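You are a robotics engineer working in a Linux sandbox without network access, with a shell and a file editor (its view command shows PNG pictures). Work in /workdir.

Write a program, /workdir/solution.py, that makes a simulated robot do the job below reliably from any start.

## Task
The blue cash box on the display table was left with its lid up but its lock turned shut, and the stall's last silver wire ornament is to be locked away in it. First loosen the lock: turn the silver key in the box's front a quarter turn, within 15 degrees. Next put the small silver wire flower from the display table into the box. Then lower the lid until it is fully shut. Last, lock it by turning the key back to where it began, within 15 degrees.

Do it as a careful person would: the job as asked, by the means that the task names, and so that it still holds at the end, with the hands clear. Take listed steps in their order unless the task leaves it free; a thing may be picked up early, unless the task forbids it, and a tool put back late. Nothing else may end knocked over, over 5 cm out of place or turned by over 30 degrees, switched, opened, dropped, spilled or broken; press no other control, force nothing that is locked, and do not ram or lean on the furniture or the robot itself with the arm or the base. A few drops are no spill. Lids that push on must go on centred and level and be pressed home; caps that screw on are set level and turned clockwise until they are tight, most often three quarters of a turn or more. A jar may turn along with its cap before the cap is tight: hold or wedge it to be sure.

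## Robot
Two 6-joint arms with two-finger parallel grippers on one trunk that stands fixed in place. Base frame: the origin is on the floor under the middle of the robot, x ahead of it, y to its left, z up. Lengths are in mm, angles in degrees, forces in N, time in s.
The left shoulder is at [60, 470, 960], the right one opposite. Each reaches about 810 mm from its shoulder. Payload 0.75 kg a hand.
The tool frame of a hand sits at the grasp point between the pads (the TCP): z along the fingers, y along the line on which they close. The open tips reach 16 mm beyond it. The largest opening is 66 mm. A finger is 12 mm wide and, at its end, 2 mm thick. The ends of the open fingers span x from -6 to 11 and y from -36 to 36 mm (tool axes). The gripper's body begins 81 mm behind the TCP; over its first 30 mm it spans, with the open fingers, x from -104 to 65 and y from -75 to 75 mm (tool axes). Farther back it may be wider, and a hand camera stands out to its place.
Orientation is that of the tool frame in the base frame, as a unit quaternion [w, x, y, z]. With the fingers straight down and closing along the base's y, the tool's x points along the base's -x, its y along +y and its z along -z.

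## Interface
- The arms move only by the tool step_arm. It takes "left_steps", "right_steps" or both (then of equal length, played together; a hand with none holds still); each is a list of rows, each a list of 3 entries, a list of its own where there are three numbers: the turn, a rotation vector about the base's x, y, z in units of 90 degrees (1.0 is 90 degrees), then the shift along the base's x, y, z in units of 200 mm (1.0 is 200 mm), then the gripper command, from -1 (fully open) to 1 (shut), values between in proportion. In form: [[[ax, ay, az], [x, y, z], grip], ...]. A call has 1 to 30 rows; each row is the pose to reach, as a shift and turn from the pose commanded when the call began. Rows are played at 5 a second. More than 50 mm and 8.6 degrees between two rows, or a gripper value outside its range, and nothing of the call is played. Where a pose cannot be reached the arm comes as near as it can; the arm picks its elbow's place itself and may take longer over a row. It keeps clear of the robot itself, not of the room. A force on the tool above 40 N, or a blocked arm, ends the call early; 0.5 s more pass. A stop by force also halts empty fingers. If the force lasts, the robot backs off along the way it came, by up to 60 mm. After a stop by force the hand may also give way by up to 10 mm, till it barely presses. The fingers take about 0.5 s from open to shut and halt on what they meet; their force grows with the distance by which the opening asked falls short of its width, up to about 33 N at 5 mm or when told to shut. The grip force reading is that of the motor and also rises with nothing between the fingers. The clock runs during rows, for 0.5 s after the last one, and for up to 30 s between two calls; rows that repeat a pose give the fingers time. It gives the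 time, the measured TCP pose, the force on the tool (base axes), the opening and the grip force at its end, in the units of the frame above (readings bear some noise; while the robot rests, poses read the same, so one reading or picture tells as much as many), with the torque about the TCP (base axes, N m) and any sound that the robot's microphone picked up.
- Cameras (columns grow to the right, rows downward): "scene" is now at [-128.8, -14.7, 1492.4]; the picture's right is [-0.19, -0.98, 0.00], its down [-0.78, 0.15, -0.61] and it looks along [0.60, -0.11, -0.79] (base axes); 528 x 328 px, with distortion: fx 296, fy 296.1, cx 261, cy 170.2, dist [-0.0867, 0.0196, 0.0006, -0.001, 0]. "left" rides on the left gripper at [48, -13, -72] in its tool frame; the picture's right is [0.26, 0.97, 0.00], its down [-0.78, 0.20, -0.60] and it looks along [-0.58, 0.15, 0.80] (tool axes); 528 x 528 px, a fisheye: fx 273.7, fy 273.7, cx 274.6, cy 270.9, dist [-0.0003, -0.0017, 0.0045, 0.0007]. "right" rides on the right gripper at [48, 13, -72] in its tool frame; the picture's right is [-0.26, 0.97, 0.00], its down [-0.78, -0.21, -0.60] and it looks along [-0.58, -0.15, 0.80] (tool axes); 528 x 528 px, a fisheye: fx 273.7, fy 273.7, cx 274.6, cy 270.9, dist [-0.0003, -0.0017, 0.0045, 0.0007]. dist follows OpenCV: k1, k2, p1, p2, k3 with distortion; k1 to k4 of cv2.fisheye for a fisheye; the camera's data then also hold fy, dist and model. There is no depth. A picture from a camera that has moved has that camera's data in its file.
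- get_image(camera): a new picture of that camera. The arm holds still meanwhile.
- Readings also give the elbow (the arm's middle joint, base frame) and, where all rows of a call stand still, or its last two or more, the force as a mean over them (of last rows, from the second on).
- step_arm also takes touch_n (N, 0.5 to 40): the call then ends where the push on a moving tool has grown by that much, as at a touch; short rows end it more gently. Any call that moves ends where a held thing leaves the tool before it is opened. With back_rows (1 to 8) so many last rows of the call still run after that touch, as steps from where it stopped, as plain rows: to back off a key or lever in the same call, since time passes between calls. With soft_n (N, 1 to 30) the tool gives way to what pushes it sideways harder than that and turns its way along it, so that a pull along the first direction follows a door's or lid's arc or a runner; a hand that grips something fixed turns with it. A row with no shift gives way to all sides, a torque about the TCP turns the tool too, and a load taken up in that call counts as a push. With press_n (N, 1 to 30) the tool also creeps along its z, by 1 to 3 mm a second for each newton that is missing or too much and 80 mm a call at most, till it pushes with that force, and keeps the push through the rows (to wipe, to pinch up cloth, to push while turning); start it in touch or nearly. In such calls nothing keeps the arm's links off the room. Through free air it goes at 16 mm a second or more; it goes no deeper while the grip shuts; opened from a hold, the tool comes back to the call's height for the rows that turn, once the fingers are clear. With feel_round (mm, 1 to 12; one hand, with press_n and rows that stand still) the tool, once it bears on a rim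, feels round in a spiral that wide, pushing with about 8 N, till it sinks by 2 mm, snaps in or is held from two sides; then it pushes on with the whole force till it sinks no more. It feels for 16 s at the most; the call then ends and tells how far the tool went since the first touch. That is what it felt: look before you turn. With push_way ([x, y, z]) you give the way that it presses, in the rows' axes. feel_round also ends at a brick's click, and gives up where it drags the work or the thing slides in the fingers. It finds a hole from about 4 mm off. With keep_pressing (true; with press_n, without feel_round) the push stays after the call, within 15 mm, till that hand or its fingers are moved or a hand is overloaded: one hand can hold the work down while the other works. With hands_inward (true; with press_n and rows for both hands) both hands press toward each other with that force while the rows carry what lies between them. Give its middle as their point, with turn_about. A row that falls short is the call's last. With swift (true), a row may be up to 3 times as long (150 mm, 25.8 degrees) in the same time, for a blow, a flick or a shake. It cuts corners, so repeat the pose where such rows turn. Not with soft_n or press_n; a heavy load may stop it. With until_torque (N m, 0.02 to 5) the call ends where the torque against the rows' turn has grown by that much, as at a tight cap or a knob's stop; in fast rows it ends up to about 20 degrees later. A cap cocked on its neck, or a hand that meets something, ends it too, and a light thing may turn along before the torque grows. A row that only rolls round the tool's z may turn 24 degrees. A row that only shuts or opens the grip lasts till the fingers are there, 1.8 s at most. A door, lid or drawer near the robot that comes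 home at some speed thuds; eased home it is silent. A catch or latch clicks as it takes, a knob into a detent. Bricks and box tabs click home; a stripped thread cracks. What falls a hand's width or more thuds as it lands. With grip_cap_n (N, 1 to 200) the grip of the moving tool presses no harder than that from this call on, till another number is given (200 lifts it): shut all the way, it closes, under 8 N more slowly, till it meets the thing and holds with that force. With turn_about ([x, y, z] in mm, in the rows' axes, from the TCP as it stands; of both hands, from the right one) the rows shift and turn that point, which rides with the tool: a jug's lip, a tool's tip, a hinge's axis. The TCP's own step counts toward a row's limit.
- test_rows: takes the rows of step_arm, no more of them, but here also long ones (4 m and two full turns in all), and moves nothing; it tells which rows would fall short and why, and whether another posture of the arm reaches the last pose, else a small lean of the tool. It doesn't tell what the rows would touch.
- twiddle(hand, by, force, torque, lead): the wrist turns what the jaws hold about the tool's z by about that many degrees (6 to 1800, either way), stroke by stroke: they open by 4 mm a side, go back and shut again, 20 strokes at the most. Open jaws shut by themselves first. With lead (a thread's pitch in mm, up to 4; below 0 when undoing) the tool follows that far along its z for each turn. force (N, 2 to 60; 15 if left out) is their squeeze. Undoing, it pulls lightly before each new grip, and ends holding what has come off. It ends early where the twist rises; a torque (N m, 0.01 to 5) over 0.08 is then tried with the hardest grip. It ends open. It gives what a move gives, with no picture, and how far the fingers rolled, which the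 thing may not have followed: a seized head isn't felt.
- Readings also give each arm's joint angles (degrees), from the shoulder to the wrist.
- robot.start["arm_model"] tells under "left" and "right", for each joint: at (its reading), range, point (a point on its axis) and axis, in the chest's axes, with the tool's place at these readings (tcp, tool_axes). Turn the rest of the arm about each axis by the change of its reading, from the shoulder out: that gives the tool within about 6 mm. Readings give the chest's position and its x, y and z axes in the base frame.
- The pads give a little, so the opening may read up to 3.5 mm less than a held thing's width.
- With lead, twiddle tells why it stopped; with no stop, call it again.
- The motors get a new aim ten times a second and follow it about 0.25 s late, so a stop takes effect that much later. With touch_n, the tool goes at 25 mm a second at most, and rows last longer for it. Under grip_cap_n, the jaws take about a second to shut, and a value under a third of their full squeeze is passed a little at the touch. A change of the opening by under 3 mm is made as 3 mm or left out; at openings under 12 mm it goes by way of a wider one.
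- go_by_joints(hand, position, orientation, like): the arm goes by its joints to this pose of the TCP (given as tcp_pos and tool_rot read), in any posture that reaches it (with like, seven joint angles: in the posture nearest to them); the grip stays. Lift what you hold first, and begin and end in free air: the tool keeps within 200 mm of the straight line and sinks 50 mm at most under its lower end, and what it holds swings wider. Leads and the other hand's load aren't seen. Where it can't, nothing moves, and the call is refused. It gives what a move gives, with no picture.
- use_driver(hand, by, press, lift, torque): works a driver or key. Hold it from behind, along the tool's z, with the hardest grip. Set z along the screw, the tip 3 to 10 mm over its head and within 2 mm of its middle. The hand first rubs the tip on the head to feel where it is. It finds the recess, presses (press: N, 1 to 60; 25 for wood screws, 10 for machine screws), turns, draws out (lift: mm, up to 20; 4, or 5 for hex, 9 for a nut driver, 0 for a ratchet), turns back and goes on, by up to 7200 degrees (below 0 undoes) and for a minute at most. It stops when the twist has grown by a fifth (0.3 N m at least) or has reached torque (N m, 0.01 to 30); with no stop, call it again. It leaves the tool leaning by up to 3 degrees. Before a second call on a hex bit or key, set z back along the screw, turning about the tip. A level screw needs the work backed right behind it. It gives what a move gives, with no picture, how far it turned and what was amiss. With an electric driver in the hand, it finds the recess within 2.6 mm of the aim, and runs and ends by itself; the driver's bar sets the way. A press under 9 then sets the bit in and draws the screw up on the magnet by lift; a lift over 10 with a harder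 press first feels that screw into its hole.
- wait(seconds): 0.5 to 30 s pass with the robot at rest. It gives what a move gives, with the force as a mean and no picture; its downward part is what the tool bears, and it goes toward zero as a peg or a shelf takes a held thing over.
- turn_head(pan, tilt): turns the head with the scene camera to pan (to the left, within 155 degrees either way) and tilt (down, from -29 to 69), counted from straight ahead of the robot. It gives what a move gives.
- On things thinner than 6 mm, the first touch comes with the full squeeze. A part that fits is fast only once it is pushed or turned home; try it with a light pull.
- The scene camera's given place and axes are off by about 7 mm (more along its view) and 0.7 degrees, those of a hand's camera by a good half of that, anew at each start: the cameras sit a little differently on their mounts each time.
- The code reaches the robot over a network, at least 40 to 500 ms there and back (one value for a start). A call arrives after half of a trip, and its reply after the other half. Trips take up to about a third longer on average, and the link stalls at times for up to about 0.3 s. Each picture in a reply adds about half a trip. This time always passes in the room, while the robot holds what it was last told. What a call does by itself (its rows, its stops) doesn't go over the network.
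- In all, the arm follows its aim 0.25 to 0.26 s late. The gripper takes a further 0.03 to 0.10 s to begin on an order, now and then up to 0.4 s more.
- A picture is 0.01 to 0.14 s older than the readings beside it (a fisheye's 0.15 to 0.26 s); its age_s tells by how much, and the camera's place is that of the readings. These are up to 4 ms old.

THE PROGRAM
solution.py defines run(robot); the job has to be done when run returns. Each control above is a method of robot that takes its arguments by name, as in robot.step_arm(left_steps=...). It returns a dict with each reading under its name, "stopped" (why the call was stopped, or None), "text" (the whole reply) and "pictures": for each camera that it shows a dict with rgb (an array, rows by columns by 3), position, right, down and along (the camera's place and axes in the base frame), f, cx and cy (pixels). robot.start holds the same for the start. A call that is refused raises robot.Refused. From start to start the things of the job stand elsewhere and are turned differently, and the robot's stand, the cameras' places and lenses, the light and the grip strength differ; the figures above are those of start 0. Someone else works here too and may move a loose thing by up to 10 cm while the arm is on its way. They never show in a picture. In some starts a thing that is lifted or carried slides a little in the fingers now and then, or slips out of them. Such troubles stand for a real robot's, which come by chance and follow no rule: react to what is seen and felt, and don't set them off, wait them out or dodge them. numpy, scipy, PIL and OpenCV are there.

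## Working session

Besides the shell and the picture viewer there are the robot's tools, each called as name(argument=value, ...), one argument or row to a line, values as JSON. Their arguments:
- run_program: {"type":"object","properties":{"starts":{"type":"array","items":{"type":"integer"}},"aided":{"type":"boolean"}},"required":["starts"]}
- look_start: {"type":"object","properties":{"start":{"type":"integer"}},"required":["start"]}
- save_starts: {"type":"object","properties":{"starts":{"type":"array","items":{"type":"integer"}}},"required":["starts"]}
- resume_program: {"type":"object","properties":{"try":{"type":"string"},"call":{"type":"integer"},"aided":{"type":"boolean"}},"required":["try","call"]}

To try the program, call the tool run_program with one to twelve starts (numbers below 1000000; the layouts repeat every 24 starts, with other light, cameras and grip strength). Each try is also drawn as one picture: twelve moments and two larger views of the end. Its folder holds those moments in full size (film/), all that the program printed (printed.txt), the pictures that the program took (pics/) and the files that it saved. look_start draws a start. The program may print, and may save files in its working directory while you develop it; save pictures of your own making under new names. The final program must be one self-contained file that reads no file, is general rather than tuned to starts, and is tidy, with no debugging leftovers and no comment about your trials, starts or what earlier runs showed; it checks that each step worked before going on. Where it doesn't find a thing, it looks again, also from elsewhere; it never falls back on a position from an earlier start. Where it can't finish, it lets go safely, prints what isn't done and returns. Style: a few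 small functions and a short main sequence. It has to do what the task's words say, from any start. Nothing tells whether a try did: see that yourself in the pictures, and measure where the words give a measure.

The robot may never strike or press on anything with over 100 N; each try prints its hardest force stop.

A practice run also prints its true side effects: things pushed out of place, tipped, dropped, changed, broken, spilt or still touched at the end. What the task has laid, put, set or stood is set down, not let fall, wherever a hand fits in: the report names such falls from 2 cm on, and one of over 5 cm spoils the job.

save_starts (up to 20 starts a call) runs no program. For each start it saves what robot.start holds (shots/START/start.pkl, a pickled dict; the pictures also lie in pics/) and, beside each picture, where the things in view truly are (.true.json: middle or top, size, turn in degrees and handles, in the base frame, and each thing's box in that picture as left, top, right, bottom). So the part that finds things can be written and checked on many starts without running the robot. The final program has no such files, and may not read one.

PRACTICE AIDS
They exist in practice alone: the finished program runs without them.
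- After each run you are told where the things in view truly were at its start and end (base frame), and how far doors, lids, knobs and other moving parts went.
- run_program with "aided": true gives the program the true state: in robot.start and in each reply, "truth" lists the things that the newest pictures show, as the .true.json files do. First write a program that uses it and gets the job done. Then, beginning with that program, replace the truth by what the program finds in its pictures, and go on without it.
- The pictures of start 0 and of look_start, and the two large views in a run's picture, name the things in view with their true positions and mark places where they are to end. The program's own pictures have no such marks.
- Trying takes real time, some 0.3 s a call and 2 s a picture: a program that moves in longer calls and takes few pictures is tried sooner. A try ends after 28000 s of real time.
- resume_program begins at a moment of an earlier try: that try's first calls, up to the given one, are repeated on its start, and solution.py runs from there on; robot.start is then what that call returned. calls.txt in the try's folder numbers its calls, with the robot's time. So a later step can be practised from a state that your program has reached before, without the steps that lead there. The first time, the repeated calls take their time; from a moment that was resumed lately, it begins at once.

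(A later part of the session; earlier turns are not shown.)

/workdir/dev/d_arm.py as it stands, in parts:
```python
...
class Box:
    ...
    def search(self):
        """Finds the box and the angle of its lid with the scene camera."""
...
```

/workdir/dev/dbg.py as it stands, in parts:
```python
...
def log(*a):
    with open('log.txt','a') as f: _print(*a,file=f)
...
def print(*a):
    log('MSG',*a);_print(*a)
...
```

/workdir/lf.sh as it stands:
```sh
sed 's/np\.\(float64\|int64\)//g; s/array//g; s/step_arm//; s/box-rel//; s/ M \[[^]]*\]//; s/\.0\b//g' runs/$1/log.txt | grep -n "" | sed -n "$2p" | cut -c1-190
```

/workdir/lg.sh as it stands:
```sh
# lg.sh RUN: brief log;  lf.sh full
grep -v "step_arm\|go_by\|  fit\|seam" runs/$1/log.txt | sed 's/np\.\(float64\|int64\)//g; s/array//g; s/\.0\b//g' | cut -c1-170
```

run_program(
  starts=[240,241,242,243,244,245,246,247,248,249,250,251],
  aided=true,
)

```text
start 240: the program ran to its end; ended at 124 s after 86 calls; force stops 0; side effects: none; picture: runs/023_start240/film.png
truly, at the start (base frame, mm): cash box key middle [514.0, 16.0, 774.0], turned to 0.0 degrees (shut 0.0, open 90.0); wire flower middle [524.0, -147.0, 762.0], turned 106.0 degrees; cash box middle [591.0, 59.0, 768.0], turned -60.0 degrees; cash box lid middle [703.0, 123.0, 874.0], turned to 105.0 degrees (shut 0.0, open 105.0); potted pink roses middle [538.0, -300.0, 814.0], turned -90.0 degrees
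truly, at the end (base frame, mm): cash box key middle [566.0, -35.0, 768.0], turned to 89.1 degrees (shut 0.0, open 90.0); wire flower middle [653.0, -49.0, 764.0], turned -144.0 degrees; cash box middle [638.0, 17.0, 768.0], turned -51.0 degrees; cash box lid middle [738.0, 99.0, 874.0], turned to 105.0 degrees (shut 0.0, open 105.0); potted pink roses middle [538.0, -300.0, 814.0], turned -90.0 degrees; potted scarlet roses middle [585.0, 359.0, 813.0], turned -90.0 degrees; contact card bundle middle [562.0, -439.0, 773.0], turned -104.0 degrees; black loop flower middle [564.0, -563.0, 836.0], turned -89.0 degrees; picture sign middle [614.0, -452.0, 826.0], turned -104.0 degrees; business card stand middle [562.0, -439.0, 760.0], turned -104.0 degrees
truly, parts that move: cash box key turns from 0 (shut) to 90 (open) degrees: 0 at the start, 0 to 89.1 on the way, 89.1 at the end; cash box lid turns from 0 (shut) to 105 (open) degrees: 105 at the start, 105 to 105 on the way, 105 at the end
Unlocking the box: the box has been moved
Shutting the lid: the lid is out of reach
Shutting the lid: the lid is out of reach
Shutting the lid: the lid is out of reach
Shutting the lid: the lid is out of reach
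Shutting the lid: the lid is out of reach
Shutting the lid: the lid is out of reach
Shutting the lid: the lid is out of reach
Shutting the lid: the lid is out of reach
Not done: Shutting the lid
Not done: Locking the box

start 241: the program ran to its end; ended at 154 s after 118 calls; force stops 0; side effects: none; picture: runs/023_start241/film.png
truly, at the start (base frame, mm): cash box key middle [481.0, 111.0, 774.0], turned to 0.0 degrees (shut 0.0, open 90.0); wire flower middle [526.0, -170.0, 762.0], turned 5.0 degrees; cash box middle [569.0, 124.0, 768.0], turned -80.0 degrees; cash box lid middle [696.0, 145.0, 874.0], turned to 105.0 degrees (shut 0.0, open 105.0); potted pink roses middle [538.0, -250.0, 814.0], turned -90.0 degrees
truly, at the end (base frame, mm): cash box key middle [509.0, 87.0, 774.0], turned to 0.0 degrees (shut 0.0, open 90.0); cash box middle [595.0, 108.0, 768.0], turned -75.0 degrees; cash box lid middle [592.0, 107.0, 816.0], turned to -0.0 degrees (shut 0.0, open 105.0); potted pink roses middle [538.0, -250.0, 814.0], turned -90.0 degrees; black loop flower middle [563.0, -513.0, 836.0], turned -89.0 degrees; contact card bundle middle [561.0, -389.0, 773.0], turned -104.0 degrees; picture sign middle [614.0, -402.0, 826.0], turned -104.0 degrees; potted scarlet roses middle [585.0, 409.0, 813.0], turned -90.0 degrees; business card stand middle [561.0, -389.0, 760.0], turned -104.0 degrees
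truly, parts that move: cash box key turns from 0 (shut) to 90 (open) degrees: 0 at the start, 0 to 89.9 on the way, 0 at the end; cash box lid turns from 0 (shut) to 105 (open) degrees: 105 at the start, -0 to 105 on the way, -0 at the end; card spinner carousel turns from 0 (shut) to 360 (open) degrees: 0 at the start, 0 to 0 on the way, 0 at the end
Unlocking the box: the box has been moved

start 242: the program ran to its end; ended at 154 s after 103 calls; force stops 0; side effects: none; picture: runs/023_start242/film.png
truly, at the start (base frame, mm): wire flower middle [587.0, -133.0, 762.0], turned 22.0 degrees; cash box middle [586.0, 95.0, 768.0], turned -70.0 degrees; cash box lid middle [707.0, 139.0, 874.0], turned to 105.0 degrees (shut 0.0, open 105.0); potted pink roses middle [538.0, -250.0, 814.0], turned -90.0 degrees
truly, at the end (base frame, mm): cash box key middle [502.0, 65.0, 774.0], turned to 0.0 degrees (shut 0.0, open 90.0); cash box middle [586.0, 94.0, 768.0], turned -69.0 degrees; cash box lid middle [583.0, 93.0, 816.0], turned to -0.0 degrees (shut 0.0, open 105.0); potted pink roses middle [538.0, -250.0, 814.0], turned -90.0 degrees; black loop flower middle [563.0, -513.0, 836.0], turned -89.0 degrees; contact card bundle middle [561.0, -389.0, 773.0], turned -104.0 degrees; picture sign middle [614.0, -402.0, 826.0], turned -104.0 degrees; potted scarlet roses middle [585.0, 409.0, 813.0], turned -90.0 degrees; business card stand middle [561.0, -389.0, 760.0], turned -104.0 degrees
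truly, parts that move: cash box lid turns from 0 (shut) to 105 (open) degrees: 105 at the start, -0 to 105 on the way, -0 at the end; cash box key turns from 0 (shut) to 90 (open) degrees: 0 at the start, 0 to 89.5 on the way, 0 at the end; card spinner carousel turns from 0 (shut) to 360 (open) degrees: 0 at the start, 0 to 0 on the way, 0 at the end

start 243: the program ran to its end; ended at 177 s after 116 calls; force stops 0; side effects: none; picture: runs/023_start243/film.png
truly, at the start (base frame, mm): cash box key middle [500.0, 27.0, 774.0], turned to 0.0 degrees (shut 0.0, open 90.0); wire flower middle [533.0, -164.0, 762.0], turned 12.0 degrees; cash box middle [582.0, 60.0, 768.0], turned -66.0 degrees; cash box lid middle [700.0, 112.0, 874.0], turned to 105.0 degrees (shut 0.0, open 105.0)
truly, at the end (base frame, mm): cash box key middle [533.0, 32.0, 774.0], turned to 0.8 degrees (shut 0.0, open 90.0); cash box middle [614.0, 69.0, 768.0], turned -64.0 degrees; cash box lid middle [611.0, 67.0, 816.0], turned to -0.0 degrees (shut 0.0, open 105.0); potted pink roses middle [538.0, -350.0, 814.0], turned -90.0 degrees; potted scarlet roses middle [585.0, 309.0, 813.0], turned -90.0 degrees; contact card bundle middle [562.0, -489.0, 773.0], turned -104.0 degrees; picture sign middle [614.0, -502.0, 826.0], turned -104.0 degrees; business card stand middle [562.0, -489.0, 760.0], turned -104.0 degrees; black loop flower middle [564.0, -613.0, 836.0], turned -89.0 degrees
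truly, parts that move: cash box key turns from 0 (shut) to 90 (open) degrees: 0 at the start, 0 to 90 on the way, 0.8 at the end; cash box lid turns from 0 (shut) to 105 (open) degrees: 105 at the start, -0 to 105 on the way, -0 at the end; card spinner carousel turns from 0 (shut) to 360 (open) degrees: 0 at the start, 0 to 0 on the way, 0 at the end
Unlocking the box: the box has been moved

start 244: the program ran to its end; ended at 153 s after 106 calls; force stops 0; side effects: none; picture: runs/023_start244/film.png
truly, at the start (base frame, mm): cash box key middle [494.0, 61.0, 774.0], turned to 0.0 degrees (shut 0.0, open 90.0); wire flower middle [554.0, -190.0, 762.0], turned -104.0 degrees; cash box middle [582.0, 74.0, 768.0], turned -80.0 degrees; cash box lid middle [709.0, 97.0, 874.0], turned to 105.0 degrees (shut 0.0, open 105.0); potted pink roses middle [538.0, -300.0, 814.0], turned -90.0 degrees; potted scarlet roses middle [585.0, 359.0, 813.0], turned -90.0 degrees
truly, at the end (base frame, mm): cash box key middle [496.0, 59.0, 774.0], turned to 0.0 degrees (shut 0.0, open 90.0); cash box middle [583.0, 73.0, 768.0], turned -79.0 degrees; cash box lid middle [580.0, 72.0, 816.0], turned to -0.0 degrees (shut 0.0, open 105.0); potted pink roses middle [538.0, -300.0, 814.0], turned -90.0 degrees; potted scarlet roses middle [585.0, 359.0, 813.0], turned -90.0 degrees; black loop flower middle [564.0, -563.0, 836.0], turned -89.0 degrees; contact card bundle middle [562.0, -439.0, 773.0], turned -104.0 degrees; picture sign middle [614.0, -452.0, 826.0], turned -104.0 degrees; business card stand middle [562.0, -439.0, 760.0], turned -104.0 degrees
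truly, parts that move: cash box key turns from 0 (shut) to 90 (open) degrees: 0 at the start, 0 to 90 on the way, 0 at the end; cash box lid turns from 0 (shut) to 105 (open) degrees: 105 at the start, -0 to 105 on the way, -0 at the end; card spinner carousel turns from 0 (shut) to 360 (open) degrees: 0 at the start, 0 to 0 on the way, 0 at the end

start 245: the program ran to its end; ended at 196 s after 143 calls; force stops 0; side effects: none; picture: runs/023_start245/film.png
truly, at the start (base frame, mm): wire flower middle [620.0, -60.0, 762.0], turned 110.0 degrees; cash box middle [586.0, 145.0, 768.0], turned -70.0 degrees; cash box lid middle [707.0, 189.0, 874.0], turned to 105.0 degrees (shut 0.0, open 105.0); potted pink roses middle [538.0, -200.0, 814.0], turned -90.0 degrees
truly, at the end (base frame, mm): cash box key middle [549.0, 137.0, 774.0], turned to 0.0 degrees (shut 0.0, open 90.0); cash box middle [631.0, 170.0, 768.0], turned -66.0 degrees; cash box lid middle [628.0, 169.0, 816.0], turned to -0.0 degrees (shut 0.0, open 105.0); black loop flower middle [563.0, -463.0, 836.0], turned -89.0 degrees; potted pink roses middle [538.0, -200.0, 814.0], turned -90.0 degrees; contact card bundle middle [561.0, -339.0, 773.0], turned -104.0 degrees; picture sign middle [614.0, -352.0, 826.0], turned -104.0 degrees; business card stand middle [561.0, -339.0, 760.0], turned -104.0 degrees; potted scarlet roses middle [585.0, 459.0, 813.0], turned -90.0 degrees
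truly, parts that move: cash box lid turns from 0 (shut) to 105 (open) degrees: 105 at the start, -0 to 105 on the way, -0 at the end; cash box key turns from 0 (shut) to 90 (open) degrees: 0 at the start, 0 to 90 on the way, 0 at the end; card spinner carousel turns from 0 (shut) to 360 (open) degrees: 0 at the start, 0 to 0 on the way, 0 at the end
Unlocking the box: the box has been moved
Putting the flower in: the flower is not in the box yet

start 246: the program ran to its end; ended at 144 s after 107 calls; force stops 0; side effects: none; picture: runs/023_start246/film.png
truly, at the start (base frame, mm): cash box key middle [491.0, 66.0, 774.0], turned to 0.0 degrees (shut 0.0, open 90.0); wire flower middle [594.0, -158.0, 762.0], turned 78.0 degrees; cash box middle [578.0, 87.0, 768.0], turned -75.0 degrees; cash box lid middle [702.0, 121.0, 874.0], turned to 105.0 degrees (shut 0.0, open 105.0); potted pink roses middle [538.0, -250.0, 814.0], turned -90.0 degrees
truly, at the end (base frame, mm): cash box key middle [491.0, 62.0, 774.0], turned to 0.0 degrees (shut 0.0, open 90.0); cash box middle [577.0, 85.0, 768.0], turned -74.0 degrees; cash box lid middle [574.0, 84.0, 816.0], turned to -0.0 degrees (shut 0.0, open 105.0); potted pink roses middle [538.0, -250.0, 814.0], turned -90.0 degrees; black loop flower middle [563.0, -513.0, 836.0], turned -89.0 degrees; contact card bundle middle [561.0, -389.0, 773.0], turned -104.0 degrees; picture sign middle [614.0, -402.0, 826.0], turned -104.0 degrees; potted scarlet roses middle [585.0, 409.0, 813.0], turned -90.0 degrees; business card stand middle [561.0, -389.0, 760.0], turned -104.0 degrees
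truly, parts that move: cash box key turns from 0 (shut) to 90 (open) degrees: 0 at the start, 0 to 89.9 on the way, 0 at the end; cash box lid turns from 0 (shut) to 105 (open) degrees: 105 at the start, -0 to 105 on the way, -0 at the end; card spinner carousel turns from 0 (shut) to 360 (open) degrees: 0 at the start, 0 to 0 on the way, 0 at the end

start 247: the program ran to its end; ended at 162 s after 102 calls; force stops 0; side effects: none; picture: runs/023_start247/film.png
truly, at the start (base frame, mm): wire flower middle [588.0, -96.0, 762.0], turned 151.0 degrees; cash box middle [586.0, 95.0, 768.0], turned -70.0 degrees; cash box lid middle [707.0, 139.0, 874.0], turned to 105.0 degrees (shut 0.0, open 105.0); potted pink roses middle [538.0, -250.0, 814.0], turned -90.0 degrees
truly, at the end (base frame, mm): cash box key middle [503.0, 64.0, 774.0], turned to 0.0 degrees (shut 0.0, open 90.0); cash box middle [587.0, 94.0, 768.0], turned -69.0 degrees; cash box lid middle [583.0, 92.0, 816.0], turned to -0.0 degrees (shut 0.0, open 105.0); potted pink roses middle [538.0, -250.0, 814.0], turned -90.0 degrees; black loop flower middle [563.0, -513.0, 836.0], turned -89.0 degrees; contact card bundle middle [561.0, -389.0, 773.0], turned -104.0 degrees; picture sign middle [614.0, -402.0, 826.0], turned -104.0 degrees; potted scarlet roses middle [585.0, 409.0, 813.0], turned -90.0 degrees; business card stand middle [561.0, -389.0, 760.0], turned -104.0 degrees
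truly, parts that move: cash box lid turns from 0 (shut) to 105 (open) degrees: 105 at the start, -0 to 105 on the way, -0 at the end; cash box key turns from 0 (shut) to 90 (open) degrees: 0 at the start, 0 to 90 on the way, 0 at the end; card spinner carousel turns from 0 (shut) to 360 (open) degrees: 0 at the start, 0 to 0 on the way, 0 at the end

start 248: the program ran to its end; ended at 144 s after 99 calls; force stops 0; side effects: none; picture: runs/023_start248/film.png
truly, at the start (base frame, mm): cash box key middle [502.0, 67.0, 774.0], turned to 0.0 degrees (shut 0.0, open 90.0); wire flower middle [569.0, -119.0, 762.0], turned 74.0 degrees; cash box middle [586.0, 95.0, 768.0], turned -70.0 degrees; cash box lid middle [707.0, 139.0, 874.0], turned to 105.0 degrees (shut 0.0, open 105.0); potted pink roses middle [538.0, -250.0, 814.0], turned -90.0 degrees
truly, at the end (base frame, mm): cash box key middle [504.0, 61.0, 774.0], turned to 0.0 degrees (shut 0.0, open 90.0); cash box middle [587.0, 92.0, 768.0], turned -68.0 degrees; cash box lid middle [584.0, 91.0, 816.0], turned to -0.0 degrees (shut 0.0, open 105.0); potted pink roses middle [538.0, -250.0, 814.0], turned -90.0 degrees; black loop flower middle [564.0, -513.0, 836.0], turned -89.0 degrees; contact card bundle middle [562.0, -389.0, 773.0], turned -104.0 degrees; picture sign middle [614.0, -402.0, 826.0], turned -104.0 degrees; potted scarlet roses middle [585.0, 409.0, 813.0], turned -90.0 degrees; business card stand middle [562.0, -389.0, 760.0], turned -104.0 degrees
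truly, parts that move: cash box key turns from 0 (shut) to 90 (open) degrees: 0 at the start, 0 to 90 on the way, 0 at the end; cash box lid turns from 0 (shut) to 105 (open) degrees: 105 at the start, -0 to 105 on the way, -0 at the end; card spinner carousel turns from 0 (shut) to 360 (open) degrees: 0 at the start, 0 to 0 on the way, 0 at the end

start 249: the program ran to its end; ended at 161 s after 125 calls; force stops 0; side effects: none; picture: runs/023_start249/film.png
truly, at the start (base frame, mm): cash box key middle [508.0, 77.0, 774.0], turned to 0.0 degrees (shut 0.0, open 90.0); wire flower middle [559.0, -94.0, 762.0], turned 92.0 degrees; cash box middle [593.0, 103.0, 768.0], turned -72.0 degrees; cash box lid middle [715.0, 144.0, 874.0], turned to 105.0 degrees (shut 0.0, open 105.0); potted pink roses middle [538.0, -250.0, 814.0], turned -90.0 degrees
truly, at the end (base frame, mm): cash box key middle [549.0, 47.0, 774.0], turned to 0.0 degrees (shut 0.0, open 90.0); cash box middle [630.0, 84.0, 768.0], turned -64.0 degrees; cash box lid middle [627.0, 83.0, 816.0], turned to -0.0 degrees (shut 0.0, open 105.0); potted pink roses middle [538.0, -250.0, 814.0], turned -90.0 degrees; black loop flower middle [563.0, -513.0, 836.0], turned -89.0 degrees; contact card bundle middle [561.0, -389.0, 773.0], turned -104.0 degrees; picture sign middle [614.0, -402.0, 826.0], turned -104.0 degrees; potted scarlet roses middle [585.0, 409.0, 813.0], turned -90.0 degrees; business card stand middle [561.0, -389.0, 760.0], turned -104.0 degrees
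truly, parts that move: cash box key turns from 0 (shut) to 90 (open) degrees: 0 at the start, 0 to 90 on the way, 0 at the end; cash box lid turns from 0 (shut) to 105 (open) degrees: 105 at the start, -0 to 105 on the way, -0 at the end; card spinner carousel turns from 0 (shut) to 360 (open) degrees: 0 at the start, 0 to 0 on the way, 0 at the end
Unlocking the box: the box has been moved

start 250: the program ran to its end; ended at 244 s after 146 calls; force stops 0; side effects: none; picture: runs/023_start250/film.png
truly, at the start (base frame, mm): cash box key middle [502.0, 67.0, 774.0], turned to 0.0 degrees (shut 0.0, open 90.0); wire flower middle [524.0, -152.0, 762.0], turned -94.0 degrees; cash box middle [586.0, 95.0, 768.0], turned -70.0 degrees; cash box lid middle [707.0, 139.0, 874.0], turned to 105.0 degrees (shut 0.0, open 105.0); potted scarlet roses middle [585.0, 409.0, 813.0], turned -90.0 degrees; green flower card middle [775.0, 289.0, 1019.0], turned -90.0 degrees; potted pink roses middle [538.0, -250.0, 814.0], turned -90.0 degrees; pink flower card middle [799.0, 231.0, 1107.0], turned -90.0 degrees; purple flower card middle [775.0, 289.0, 1220.0], turned -90.0 degrees
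truly, at the end (base frame, mm): cash box key middle [559.0, 49.0, 774.0], turned to 0.0 degrees (shut 0.0, open 90.0); cash box middle [638.0, 90.0, 768.0], turned -61.0 degrees; cash box lid middle [635.0, 88.0, 816.0], turned to -0.0 degrees (shut 0.0, open 105.0); potted pink roses middle [538.0, -250.0, 814.0], turned -90.0 degrees; black loop flower middle [563.0, -513.0, 836.0], turned -89.0 degrees; contact card bundle middle [561.0, -389.0, 773.0], turned -104.0 degrees; picture sign middle [614.0, -402.0, 826.0], turned -104.0 degrees; potted scarlet roses middle [585.0, 409.0, 813.0], turned -90.0 degrees; business card stand middle [561.0, -389.0, 760.0], turned -104.0 degrees
truly, parts that move: cash box key turns from 0 (shut) to 90 (open) degrees: 0 at the start, 0 to 90 on the way, 0 at the end; cash box lid turns from 0 (shut) to 105 (open) degrees: 105 at the start, -0 to 105 on the way, -0 at the end; card spinner carousel turns from 0 (shut) to 360 (open) degrees: 0 at the start, 0 to 0 on the way, 0 at the end
Unlocking the box: the box has been moved
Putting the flower in: the fingers have missed the flower

start 251: the program ran to its end; ended at 227 s after 178 calls; force stops 0; side effects: none; picture: runs/023_start251/film.png
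truly, at the start (base frame, mm): cash box key middle [502.0, 67.0, 774.0], turned to 0.0 degrees (shut 0.0, open 90.0); wire flower middle [527.0, -146.0, 762.0], turned -79.0 degrees; cash box middle [586.0, 95.0, 768.0], turned -70.0 degrees; cash box lid middle [707.0, 139.0, 874.0], turned to 105.0 degrees (shut 0.0, open 105.0); potted pink roses middle [538.0, -250.0, 814.0], turned -90.0 degrees
truly, at the end (base frame, mm): cash box key middle [563.0, -8.0, 774.0], turned to 0.0 degrees (shut 0.0, open 90.0); cash box middle [641.0, 34.0, 768.0], turned -60.0 degrees; cash box lid middle [638.0, 32.0, 816.0], turned to -0.0 degrees (shut 0.0, open 105.0); potted pink roses middle [538.0, -250.0, 814.0], turned -90.0 degrees; black loop flower middle [563.0, -513.0, 836.0], turned -89.0 degrees; contact card bundle middle [561.0, -389.0, 773.0], turned -104.0 degrees; picture sign middle [614.0, -402.0, 826.0], turned -104.0 degrees; business card stand middle [561.0, -389.0, 760.0], turned -104.0 degrees; potted scarlet roses middle [585.0, 409.0, 813.0], turned -90.0 degrees
truly, parts that move: cash box key turns from 0 (shut) to 90 (open) degrees: 0 at the start, 0 to 90 on the way, 0 at the end; cash box lid turns from 0 (shut) to 105 (open) degrees: 105 at the start, -0 to 105 on the way, -0 at the end; card spinner carousel turns from 0 (shut) to 360 (open) degrees: 0 at the start, 0 to 0 on the way, 0 at the end
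Unlocking the box: the box has been moved
Locking the box: the key has not turned all the way
Locking the box: the key has not turned all the way
```

```bash
cd /workdir && cat > t70.py <<'E'
import glob,re,numpy as np
n=0
for f in sorted(glob.glob('runs/0*/log.txt')):
    P=[]
    for l in open(f):
        m=re.search(r"'sh box': \[\[([-\d.]+), ([-\d.]+), [\d.]+\], ([-\d.]+)",l)
        if m: P.append([float(x) for x in m.groups()])
    if not P or f[5:8] in('021',): continue
    n+=1;P=np.array(P)+[0,0,90];d=P[-1]-P[0]
    if np.hypot(*d[:2])>20: print(f[5:-8],P[0],P[-1],d,round(np.hypot(*d[:2])),round(np.degrees(np.arctan2(d[1],d[0]))))
print(n)
E
python3 t70.py; sh lg.sh 023_start250 | sed "s/'ox key[^]]*\], //; s/'sh box.*//" | grep -v "photo" | awk '/TRUTH/{if($0==t)next;t=$0} {print}' | sed -n '/key_angle/,/plan_lid/p' | head -40; n=$(grep -n "plan_key" runs/023_start251/log.txt | sed -n 3p | cut -d: -f1); sh lf.sh 023_start251 $n,500 | grep "plan_key\|key_angle\|15}\|until\|TRUTH" | sed "s/'flower[^]]*\][^]]*\], //; s/'ox lid.*//" | awk '/TRUTH/{sub(/^[0-9]*:/,"");if($0==t)next;t=$0} {print}' | cut -c1-150
```

```text
018_start109 [586. 145.  20.] [607. 145.  25.] [21.  0.  5.] 21 0
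018_start114 [586.  95.  20.] [515.  86.  31.] [-71.  -9.  11.] 72 -173
018_start57 [593. 103.  18.] [617. 157.  12.] [24. 54. -6.] 59 66
018_start71 [641.  98.  33.] [692.  99.  37.] [51.  1.  4.] 51 1
019_start114 [586.  95.  20.] [614.  86.  26.] [28. -9.  6.] 29 -18
019_start121 [569. 124.  10.] [604.  66.  25.] [ 35. -58.  15.] 68 -59
019_start124 [582.  74.  10.] [609.  27.  18.] [ 27. -47.   8.] 54 -60
019_start53 [586. 145.  20.] [615. 189.  14.] [29. 44. -6.] 53 57
020_start110 [586.  95.  20.] [667.  60.  32.] [ 81. -35.  12.] 88 -23
020_start114 [586.  95.  20.] [630.  84.  29.] [ 44. -11.   9.] 45 -14
020_start122 [586.  95.  20.] [644.  74.  32.] [ 58. -21.  12.] 62 -20
022_start128 [586.  95.  20.] [644.  80.  31.] [ 58. -15.  11.] 60 -15
023_start240 [591.  59.  30.] [638.  17.  39.] [ 47. -42.   9.] 63 -42
023_start241 [569. 124.  10.] [595. 108.  15.] [ 26. -16.   5.] 31 -32
023_start243 [582.  60.  24.] [614.  69.  26.] [32.  9.  2.] 33 16
023_start245 [586. 145.  20.] [631. 170.  24.] [45. 25.  4.] 51 29
023_start249 [593. 103.  18.] [630.  84.  26.] [ 37. -19.   8.] 42 -27
023_start250 [586.  95.  20.] [638.  90.  29.] [52. -5.  9.] 52 -5
023_start251 [586.  95.  20.] [641.  34.  30.] [ 55. -61.  10.] 82 -48
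50
  > key_angle 90 (0.0s)
  locate [654.7  96.1 740. ] 27.1 105 (1.5s)
  > find_flower (([ 536.2, -146.9,  740. ]), -97, 1, 0.81) (2.1s)
  clutter 1743 3
  > plan_pick [-50.  48.  66.] (0.4s)
  > find_flower (([ 530. , -146.1,  749. ]), -94, 1, 0.81) (0.2s)
  > find_flower (([ 533. , -147.8,  746. ]), -97, 1, 0.82) (0.2s)
  > find_flower (([ 533.4, -148.4,  752. ]), -97, 1, 0.85) (0.2s)
    TRUTH {'flower': [[529, -152, 762], -47, 0], 
MSG Putting the flower in: the fingers have missed the flower
  locate [654.3  96.3 740. ] 26.9 105 (1.5s)
  > find_flower (([ 539.4, -147.4,  740. ]), -49, 1, 0.8) (2.0s)
  clutter 1759 3
  > plan_pick [-26.  48.  66.] (0.5s)
  > find_flower (([ 537., -146.,  743.]), -49, 1, 0.86) (0.2s)
  > find_flower (([ 539.4, -145.4,  737. ]), -49, 1, 0.86) (0.2s)
  > find_flower (([ 537.9, -144.8,  743. ]), -49, 1, 0.87) (0.2s)
  > plan_release (([641.9, -12.3, 794.5]), 27, 37, (11.5)) (2.3s)
    TRUTH {'flower': [[620, -24, 854], 32, 10], 
    TRUTH {'flower': [[638, -11, 831], 31, 10], 
    TRUTH {'flower': [[635, -9, 787], 31, 11], 
    TRUTH {'flower': [[632, -12, 764], 32, 0], 
  > wire_inside 281 (0.0s)
  locate [654.8  96.4 740. ] 27 105 (1.3s)
  > plan_lid ((14, 108, -40, 40), -5) (0.3s)
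  > key_angle 12 (0.0s)
162:  > plan_key ('right', 22, 39, ([-0.4,  0.9,  0. ])) (0.2s)
    TRUTH {'ox key': [89.4], 'sh box': [[634, 29, 768], -59, 0], 
199:  [150.8] r  {'grip_cap_n': 15}  [-122.4    3.    41.8] q [  48.   50.   86. -118.   23. -130.] w 0 18.8 F [-3. -2. -1.] stopped in row 5 (right h
200:  [152.4] r  {'grip_cap_n': 15}  [-122.3    2.9   41.8] q [  48.   50.   86. -118.   23. -130.] w 0 18.9 F [-2. -2. -0.]  
    TRUTH {'ox key': [90], 'sh box': [[636, 30, 768], -59, 0], 
209:  > key_angle 90 (0.0s)
215:  > plan_key ('right', 22, 39, ([-0.4,  0.9,  0. ])) (0.2s)
250:  [179.9] r  {'grip_cap_n': 15}  [-122.8    0.    40.5] q [  48.   51.   85. -115.   22. -132.] w 3.4 14.4 F [ 2.  5. -0.]  
251:  [181.3] r  {'until_torque': 0.4}  [-123.    -0.3   41.7] q [  48.   50.   85. -114.   22. -121.] w 0 18.9 F [-3. -2. -0.] stopped in row 3 (righ
252:  [182.3] r  {'until_torque': 0.4}  [-122.6    0.5   42.4] q [  48.   50.   85. -115.   22. -113.] w 0 18.5 F [ 3.  2. -2.]  
253:  [183.2] r  {'until_torque': 0.4}  [-122.7    0.2   42.3] q [  48.   50.   85. -114.   23. -105.] w 0 18.5 F [ 3.  2. -0.]  
254:  [184.2] r  {'until_torque': 0.4}  [-123.     0.3   42.1] q [  48.   50.   85. -114.   23.  -98.] w 0 19 F [-4. -5.  1.]  
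255:  [185.2] r  {'until_torque': 0.4}  [-122.5    1.3   43.5] q [  48.   50.   85. -115.   23.  -88.] w 0 18.8 F [-2. -3.  2.]  
256:  [186.3] r  {'until_torque': 0.4}  [-122.4    1.8   43.8] q [  48.   50.   85. -115.   23.  -80.] w 0 19.3 F [-5. -6.  2.]  
257:  [187.3] r  {'until_torque': 0.4}  [-122.     2.8   44.2] q [  48.   50.   85. -115.   23.  -72.] w 0 19.1 F [-2. -1.  2.]  
    TRUTH {'ox key': [89.9], 'sh box': [[640, 32, 768], -60, 0], 
266:  > key_angle 87 (0.0s)
272:  > plan_key ('right', 22, 39, ([-0.3,  0.9,  0.1])) (0.2s)
305:  [212.2] r  {'grip_cap_n': 15}  [-119.2    2.2   39.7] q [  46.   52.   81. -114.   18. -131.] w 9.4 15 F [-2. -4.  4.]  
306:  [215.5] r  {'until_torque': 0.4}  [-120.9    3.5   39.5] q [  47.   52.   81. -108.   19.  -72.] w 3.7 14.1 F [-4. -4.  6.]  
307:  [217] r  {'until_torque': 0.4}  [-120.9    3.6   39.4] q [  47.   52.   81. -107.   20.  -66.] w 2.8 12.9 F [-4. -6.  6.]  
308:  [218] r  {'until_torque': 0.4}  [-120.9    3.9   39.3] q [  47.   52.   81. -107.   20.  -59.] w 2.4 13.1 F [-4. -6.  5.]  
309:  [219] r  {'until_torque': 0.4}  [-120.8    4.5   39.3] q [  47.   52.   81. -107.   20.  -51.] w 3.5 15.5 F [-5. -6.  6.]  ['heard: click']
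    TRUTH {'ox key': [0], 'sh box': [[641, 34, 768], -60, 0], 
318:  > key_angle 0 (0.0s)
```

```bash
cd /workdir && cat mk.sh && wc -l dev/*.py && cat dev/a_geom.py dev/d_arm.py
```

```text
# mk.sh [final]: builds solution.py
if [ "$1" = final ]; then cat dev/a_geom.py dev/b_pic.py dev/c_find.py dev/d_arm.py dev/e_plan.py dev/f_main.py > solution.py
else cat dev/a_geom.py dev/b_pic.py dev/c_find.py dev/d_arm.py dev/e_plan.py dev/f_main.py dev/dbg.py $1 > solution.py; fi
  147 dev/a_geom.py
  297 dev/b_pic.py
   87 dev/c_find.py
  277 dev/d_arm.py
  186 dev/d_arm_old.py
   86 dev/dbg.py
    8 dev/e0.py
   30 dev/e1.py
   11 dev/e2.py
   19 dev/e3.py
    7 dev/e4.py
   28 dev/e5.py
   10 dev/e6.py
   15 dev/e7.py
  209 dev/e_plan.py
  231 dev/f_main.py
   23 dev/hk1.py
   16 dev/hk2.py
    9 dev/hk3.py
   44 dev/lib0.py
   18 dev/tl.py
   52 dev/vis0.py
 1810 total
"""Unlock the cash box, put the wire flower in, lower the lid and lock the box again.

The arms' readings are several degrees off, so every approach is steered by the hand's camera: the camera is
placed on the hand by the outline of the fingers, and the hand is placed in the room by the outline of the box.
Poses are 4 x 4 matrices; lengths are in mm and angles in degrees.
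"""
from contextlib import suppress
from itertools import product

import cv2
import numpy as np
from scipy import ndimage
from scipy.optimize import differential_evolution, least_squares
from scipy.spatial.transform import Rotation

X, Y, Z = np.eye(3)
TABLE_Z = 740.0
OPENING, LET_GO = 66.0, 12.0  # the gripper's widest opening, and how far it opens to free the pinched flower
MARGIN = 15.0  # how far the gripper should stay from what it isn't to touch
PLAY = np.array([0.17, 1.2, 0.45, 0.2, 0.2, 0.2])  # how far each joint trails its command

# The box's frame: origin under its middle, x from the key to the hinge, y to the left, z up.
BOX_LOW, BOX_HIGH = np.array([-85.0, -125.0, 0.0]), np.array([85.0, 125.0, 52.8])
WALL, FLOOR = 2.0, 3.0
HINGE = np.array([85.0, 0.0, 54.0])
LID_LOW, LID_HIGH = np.array([-170.0, -125.0, -1.2]), np.array([0.0, 125.0, 30.0])  # from the hinge, when shut
LIP_LOW, LIP_HIGH = np.array([-184.0, -35.0, 3.5]), np.array([-170.0, 35.0, 7.5])
LID_OPEN = 105.0
LIP_HOLD = 27.0  # how far from its middle a finger bears the lip, so as to miss the key
SEAM = np.array([-85.0, 0.0, 53.5])
KEY = np.array([-85.0, 0.0, 30.0])  # where the key's axis meets the box's front
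PLATE_RADIUS, PLATE_HEIGHT = 10.5, 3.3
BOW = np.array([[-13.0, 0, -11], [-35, 0, -11], [-35, 0, 11], [-13, 0, 11]])  # the corners of the upright key's bow
BOW_THICKNESS = 2.4

# The flower's frame: origin under its foot, x along its flat head. A petal is a loop from the bead, given by its
# tip, its width and its bulge. The flower rests on its foot or on either side.
FLOWER_MIDDLE, FOOT_RADIUS = np.array([0.0, 0.0, 24.0]), 20.4
BEAD = np.array([2.0, 0.2, 29.6])
PETALS = np.array([[[0.1, 1.8, -25.6], [10.4, 0.3, -5.6], [-1.5, -5.8, -0.5]],
                   [[24.1, 0.7, -9.7], [1.9, -4.8, 6.9], [0.0, -4.8, -16.1]],
                   [[12.5, -3.4, 9.4], [-0.1, -0.1, 9.1], [-1.9, 10.5, 13.3]],
                   [[-20.4, 2.9, 9.9], [-6.3, -0.6, -5.1], [1.1, -21.4, -18.1]],
                   [[-25.5, -1.9, -14.8], [-0.9, -4.4, -5.1], [3.7, 11.0, -3.4]]])
FLOWER_TILTS = (0, 115, -115)
FLOWER_BLOCK = [[-24, -26, -12], [30, 26, 38]]  # the space that it takes in the tool frame when held

# A finger in the tool frame, y counted outward from half the opening: its outline as the hand's camera sees it,
# and further points that enclose the rest of it.
FINGER_OUTLINE = np.array([[15.4, 17.8, -20.0], [7.9, 2.3, 16.5], [7.9, 0.1, 16.5], [-1.7, 0.0, 16.3],
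                           [-24.0, 6.25, -45.0]])
FINGER_HULL = np.array([[29.0, 3.0, -46.0], [29.0, 32.0, -46.0], [26.0, 32.0, -70.0], [-28.0, 6.0, -75.0]])
FINGER_SECTIONS = np.array([[-70, -28, 26, 32], [-46, -24, 29, 32], [-20, -15, 15.4, 18], [16.5, -1.7, 7.9, 2.3]])
GRIPPER_BLOCKS = [[[-22, -75, -92], [22, 75, -70]], [[22, -33, -88], [65, 33, -62]],
                  [[-104, -21, -125], [-60, 21, -85]], [[-60, -35, -200], [40, 35, -92]]]
TIP = np.array([3.0, 0.0, 16.4])
POSTURE = np.array([50.0, 35.0, 80.0, -55.0, 50.0, -80.0])  # the joints of either arm over the table, roughly
LOWEST = np.array([-180, -180, -180, -180, -180, -220])  # joints count from here, so no reach needs a full roll


class Failure(Exception):
    """A step could not be done."""


# ---------------------------------------------------------------- geometry

def unit(v):
    return v / np.linalg.norm(v, axis=-1, keepdims=True)


def pose(position=(0, 0, 0), axes=np.eye(3)):
    matrix = np.eye(4)
    matrix[:3, :3], matrix[:3, 3] = axes, position
    return matrix


def turn(vector):
    return Rotation.from_rotvec(vector, degrees=True).as_matrix()


def turn_between(a, b):
    """The rotation vector that takes pose a's axes to pose b's."""
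    return Rotation.from_matrix(b[:3, :3] @ a[:3, :3].T).as_rotvec(degrees=True)


def distance(a, b):
    """How far two poses are apart, a degree counting as a millimetre."""
    return np.hypot(np.linalg.norm((a - b)[:3, 3]), np.linalg.norm(turn_between(a, b)))


def nudge(six):
    return pose(six[:3], turn(six[3:6]))


def turn_about(point, vector):
    return pose(point) @ pose(axes=turn(vector)) @ pose(-np.asarray(point))


def inverse(matrix):
    return pose(-matrix[:3, :3].T @ matrix[:3, 3], matrix[:3, :3].T)


def apply(matrix, points):
    return np.asarray(points) @ matrix[:3, :3].T + matrix[:3, 3]


def in_steps(poses, stride):
    """The poses, with so many between them that no step is over stride mm or a fifth of that in degrees."""
    steps = [poses[0]]
    for a, b in zip(poses, poses[1:]):
        shift, rotation = (b - a)[:3, 3], turn_between(a, b)
        count = int(np.ceil(max(np.linalg.norm(shift), 5 * np.linalg.norm(rotation), 1e-6) / stride))
        steps += [pose(a[:3, 3] + shift * part, turn(rotation * part) @ a[:3, :3])
                  for part in np.arange(1, count + 1) / count]
    return steps


def tool_axes(along, camera_side):
    z = unit(np.asarray(along, float))
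    x = unit(camera_side - z * (z @ camera_side))
    return np.column_stack([x, np.cross(z, x), z])


def heading(bearing, pitch=0.0):
    """The direction with this bearing that points down by pitch."""
    return turn(Z * bearing) @ turn(Y * pitch) @ X


def bearing_of(vector):
    return np.degrees(np.arctan2(vector[1], vector[0]))


def on_level(origin, rays, height):
    """Where rays meet the level plane at this height."""
    return origin + rays * (height - origin[2]) / rays[..., 2:]


def line_samples(a, b, count):
    """Points along a line, without its ends, and its direction at each."""
    points = a + (b - a) * ((np.arange(count) + 0.5) / count)[:, None]
    return points, np.tile(unit(b - a), (count, 1))


def joined(pieces):
    return tuple(np.concatenate(column) for column in zip(*pieces))


# ---------------------------------------------------------------- the arms

class Kinematics:
    """An arm's joints as robot.start tells them."""
    MOVING = [0, 1, 3, 4, 5, 6]

    def __init__(self, start, name):
        model = start["arm_model"][name]
        chest = pose(start["chest position"], np.array(start["chest axes"]).T)
        self.zero = np.array(model["at"])[self.MOVING]
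        self.low, self.high = np.array(model["range"])[self.MOVING].T
        self.points = apply(chest, np.array(model["point"])[self.MOVING])
        self.axes = unit(np.array(model["axis"])[self.MOVING] @ chest[:3, :3].T)
        self.tool = chest @ pose(model["tcp"], Rotation.from_matrix(np.array(model["tool_axes"]).T).as_matrix())

    def forward(self, joints):
        """The tool's pose, and each joint's point and axis."""
        carried, points, axes = np.eye(4), [], []
        for point, axis, rotation in zip(self.points, self.axes, turn(self.axes * (joints - self.zero)[:, None])):
            points.append(apply(carried, point))
            axes.append(carried[:3, :3] @ axis)
            carried = carried @ pose(point - rotation @ point, rotation)
        return carried @ self.tool, np.array(points), np.array(axes)

    def solve(self, target, near):
        """The joints next to near that reach the pose, or None."""
        joints = np.array(near, float)
        for _ in range(25):
            tool, points, axes = self.forward(joints)
            miss = np.concatenate([target[:3, 3] - tool[:3, 3], 3 * turn_between(tool, target)])
            if np.linalg.norm(miss) < 0.1:
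                return joints
            jacobian = np.hstack([np.radians(np.cross(axes, tool[:3, 3] - points)), 3 * axes]).T
            step = np.linalg.solve(jacobian.T @ jacobian + 0.02 * np.eye(6), jacobian.T @ miss)
            joints += step * min(1.0, 25 / np.abs(step).max())
        return None

    def room(self, joints):
        """How far the joints are from their limits, from a straight elbow and from a straight wrist."""
        if joints is None:
            return -np.inf
        return min((joints - self.low).min(), (self.high - joints).min(), (joints[2] - 32) / 2, (joints[4] - 10) / 2)


class Box:
    """Where the cash box stands, how far its lid is open and how far its key is turned."""

    def __init__(self, robot):
        self.robot, self.pose, self.lid, self.key = robot, None, LID_OPEN, 0
        self.possible_lids = [LID_OPEN]
        self.front = np.inf  # the table reaches at least this near to the robot

    def photograph(self):
        return Picture(self.robot.get_image(camera="scene")["pictures"]["scene"])

    def search(self):
        """Finds the box and the angle of its lid with the scene camera."""
        for pan, tilt in ((0, 48), (20, 54), (-20, 54), (0, 35), (45, 48), (-45, 48)):
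            self.robot.turn_head(pan=pan, tilt=tilt)
            picture = self.photograph()
            found, _, lid = max(((*find_box(picture, lid), lid) for lid in self.possible_lids), key=lambda fit: fit[1])
            if found is not None:
                self.pose, self.lid, self.front = found, lid, min(self.front, found[0, 3] - 45)
                return
        raise Failure("the box is nowhere to be seen")

    def has_moved(self):
        """Tells whether the box now fits the scene camera's picture much better elsewhere."""
        picture = self.photograph()
        _, count, share = fit_box(picture, lambda six: inverse(picture.place) @ self.pose @ nudge(six), self.lid,
                                  np.array([1, 1, 10, 0.05, 0.05, 0.5]), (8, 5, 3, 2))
        found, fit = find_box(picture, self.lid)
        return found is not None and fit > 1.5 * count * share

    def distance_to(self, spot):
        return np.linalg.norm(np.maximum(np.abs(apply(inverse(self.pose), spot)) - BOX_HIGH, 0))

    def edges(self):
        """Points along the edges of the box, its lid and its key."""
        return apply(self.pose, np.vstack([block_edges(box_blocks(self.lid))[0], np.linspace(KEY, KEY - 40 * X, 14)]))


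class Flower:
    """Where the flower last lay on the table, which hand is to try for it first, and whether it may be in the box."""

    def __init__(self, hands):
        self.pose, self.hands, self.handed_over, self.carried = None, hands, False, False


class Hand:
    """One arm. Its poses are true ones: the readings, corrected by what its camera last saw of the box."""

    def __init__(self, robot, name, box):
        self.robot, self.name, self.box = robot, name, box
        self.side = 1 if name == "left" else -1
        self.state = robot.start
        self.arm = Kinematics(robot.start, name)
        self.shift, self.lean = np.zeros(3), np.eye(3)
        self.grip = OPENING
        self.slack = np.zeros(6)
        self.mount, self.clicked, self.holding = None, False, False

    def read(self, what):
        return np.array(self.state[f"{self.name}_{what}"])

    @property
    def reading(self):
        return pose(self.read("tcp_pos"), Rotation.from_quat(np.roll(self.read("tool_rot"), -1)).as_matrix())

    @property
    def tool(self):
        reading = self.reading
        return pose(reading[:3, 3] + self.shift, self.lean @ reading[:3, :3])

    @property
    def joints(self):
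        return self.read("joint angles")[Kinematics.MOVING]

    @property
    def opening(self):
        return float(self.read("gripper_width"))

    def as_read(self, target):
        return pose(target[:3, 3] - self.shift, self.lean.T @ target[:3, :3])

    def joints_for(self, target):
        """The joints that reach the pose with the elbow up and the wrist bent down, or None."""
        joints = self.arm.solve(self.as_read(target), POSTURE)
        if joints is not None and joints[4] < 0:
            joints[3:] = joints[3:] * [1, -1, 1] + [180, 0, 180]
        return None if joints is None else (joints - LOWEST) % 360 + LOWEST

    def room_along(self, path):
        """The least room that the joints have on the way through these poses."""
        joints = self.joints_for(path[0])
        room = self.arm.room(joints)
        for step in path[1:]:
            if joints is None:
                break
            joints = self.arm.solve(self.as_read(step), joints)
            room = min(room, self.arm.room(joints))
        return room

    def call(self, control, **arguments):
        try:
            reply = getattr(self.robot, control)(**arguments)
        except self.robot.Refused as refusal:
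            raise Failure(f"the {self.name} arm refuses a move ({refusal})")
        self.state = {**self.state, **reply}
        self.clicked |= "click" in reply["text"]
        self.holding &= "held thing left" not in reply["text"]
        return reply["stopped"]

    def take_up_play(self, change):
        """A joint trails its command by its play, on the side that it last came from."""
        self.slack = np.clip(self.slack + 10 * change, -PLAY, PLAY)

    def aims(self, path):
        """The commands that take the tool along the path in spite of the play; the first is the present one."""
        joints, tool = self.joints, self.tool
        origin = self.arm.forward(joints)[0]
        aims = [self.arm.forward(joints + self.slack)[0]]
        for step in path:
            rotation = turn(self.lean.T @ turn_between(tool, step))
            reached = self.arm.solve(pose((origin + step - tool)[:3, 3], rotation @ origin[:3, :3]), joints)
            if reached is None:
                raise Failure(f"the {self.name} hand cannot reach where it should go")
            self.take_up_play(reached - joints)
            joints = reached
            aims.append(self.arm.forward(joints + self.slack)[0])
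        return aims

    def play(self, aims, **options):
        """Plays a row for each aim after the first; gives why the arm was stopped, if it was."""
        for first in range(0, len(aims) - 1, 30):
            rows = [[(turn_between(aims[first], aim) / 90).tolist(), ((aim - aims[first])[:3, 3] / 200).tolist(),
                     1 - 2 * self.grip / OPENING] for aim in aims[first + 1:first + 31]]
            stopped = self.call("step_arm", **{f"{self.name}_steps": rows}, **options)
            if stopped:
                return stopped
        return None

    def try_move(self, *targets, stride=30.0, **options):
        """Goes in straight lines through the poses; gives why the arm was stopped, if it was."""
        aims = self.aims(in_steps([self.tool, *targets], stride)[1:])
        return self.play(in_steps(aims, 42), **options)

    def move(self, *targets, stride=30.0):
        stopped = self.try_move(*targets, stride=stride)
        if stopped:
            raise Failure(f"the {self.name} hand was stopped ({stopped})")

    def follow(self, path, stride):
        """Goes along the path, and on from the nearest pose where the joints' friction was taken for a push."""
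        for _ in range(2):
            if not self.try_move(*path, stride=stride):
                return
            path = path[np.argmin([distance(self.tool, step) for step in path]):]
        self.move(*path, stride=stride)

    def settle(self, target, within=2.0):
        """Makes up for what the joints' friction has left of the way."""
        for _ in range(3):
            if distance(self.tool, target) > within:
                self.move(target)
        if distance(self.tool, target) > within + 15:
            raise Failure(f"the {self.name} hand does not get to where it should go")

    def travel(self, target):
        """Goes through free air to the pose: by the joints where the tool has to turn far."""
        before, joints, aim = self.joints, self.joints_for(target), self.as_read(target)
        if self.arm.room(joints) < 0:
            raise Failure(f"the {self.name} hand cannot reach where it should go")
        if np.abs(joints - before).max() < 45:
            return self.move(target, stride=40)
        self.call("go_by_joints", hand=self.name, position=aim[:3, 3].tolist(), like=np.insert(joints, 2, 0).tolist(),
                  orientation=np.roll(Rotation.from_matrix(aim[:3, :3]).as_quat(), 1).tolist())
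        self.take_up_play(self.joints - before)

    def set_grip(self, opening, force=200):
        if opening != self.grip:
            self.grip, self.holding = opening, opening == 0
            for _ in range(3):
                stopped = self.play([pose()] * (3 if opening else 6), grip_cap_n=force)
                if not stopped and (opening or self.read("grasp_force") > force / 2):
                    break

    def calibrate(self, data):
        """Places the camera on the hand by a picture of the open fingers, if it shows them well."""
        picture = Picture(data)
        mount, share = find_mount(picture, inverse(self.reading) @ picture.place, self.opening)
        if share > 0.7:
            self.mount = mount

    def photograph(self):
        data = self.robot.get_image(camera=self.name)["pictures"][self.name]
        if self.mount is None:
            self.calibrate(data)
        if self.mount is None:
            raise Failure(f"the {self.name} hand's camera does not show the fingers")
        picture = Picture(data)
        hide_gripper(picture, self.mount, self.opening)
        return picture

    def to_camera(self):
        """From the room to this hand's camera."""
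        return inverse(self.tool @ self.mount)

    def match_box(self, picture):
        """The tool's pose with which the box lies right in the picture, or None."""
        tool = self.tool

        def fit(spread, reaches):
            return fit_box(picture, lambda six: inverse(tool @ nudge(six) @ self.mount) @ self.box.pose, self.box.lid,
                           np.repeat(spread, 3), reaches)

        near, far = fit((6.0, 2.0), (18, 10, 6, 3, 2)), fit((14.0, 5.0), (50, 30, 18, 10, 6, 3, 2))
        six, count, share = far if far[1] * far[2] > 1.1 * near[1] * near[2] else near
        tool = tool @ nudge(six)
        shift, lean = (tool - self.reading)[:3, 3], turn_between(self.reading, tool)
        likely = np.linalg.norm(shift) < 55 and np.linalg.norm(lean) < 12
        return tool if likely and share > 0.55 and count * share > 26 else None

    def look(self, insist=True):
        """Corrects the hand's pose by the box in a new picture; gives the picture.

        A large correction may mean that the box has been moved, which the scene camera decides.
        """
        picture = self.photograph()
        tool = self.match_box(picture)
        if (tool is None or distance(tool, self.tool) > 18) and self.box.has_moved():
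            raise Failure("the box has been moved")
        if tool is not None:
            self.shift, self.lean = (tool - self.reading)[:3, 3], tool[:3, :3] @ self.reading[:3, :3].T
        elif insist:
            raise Failure(f"the {self.name} hand's camera does not find the box")
        return picture
```

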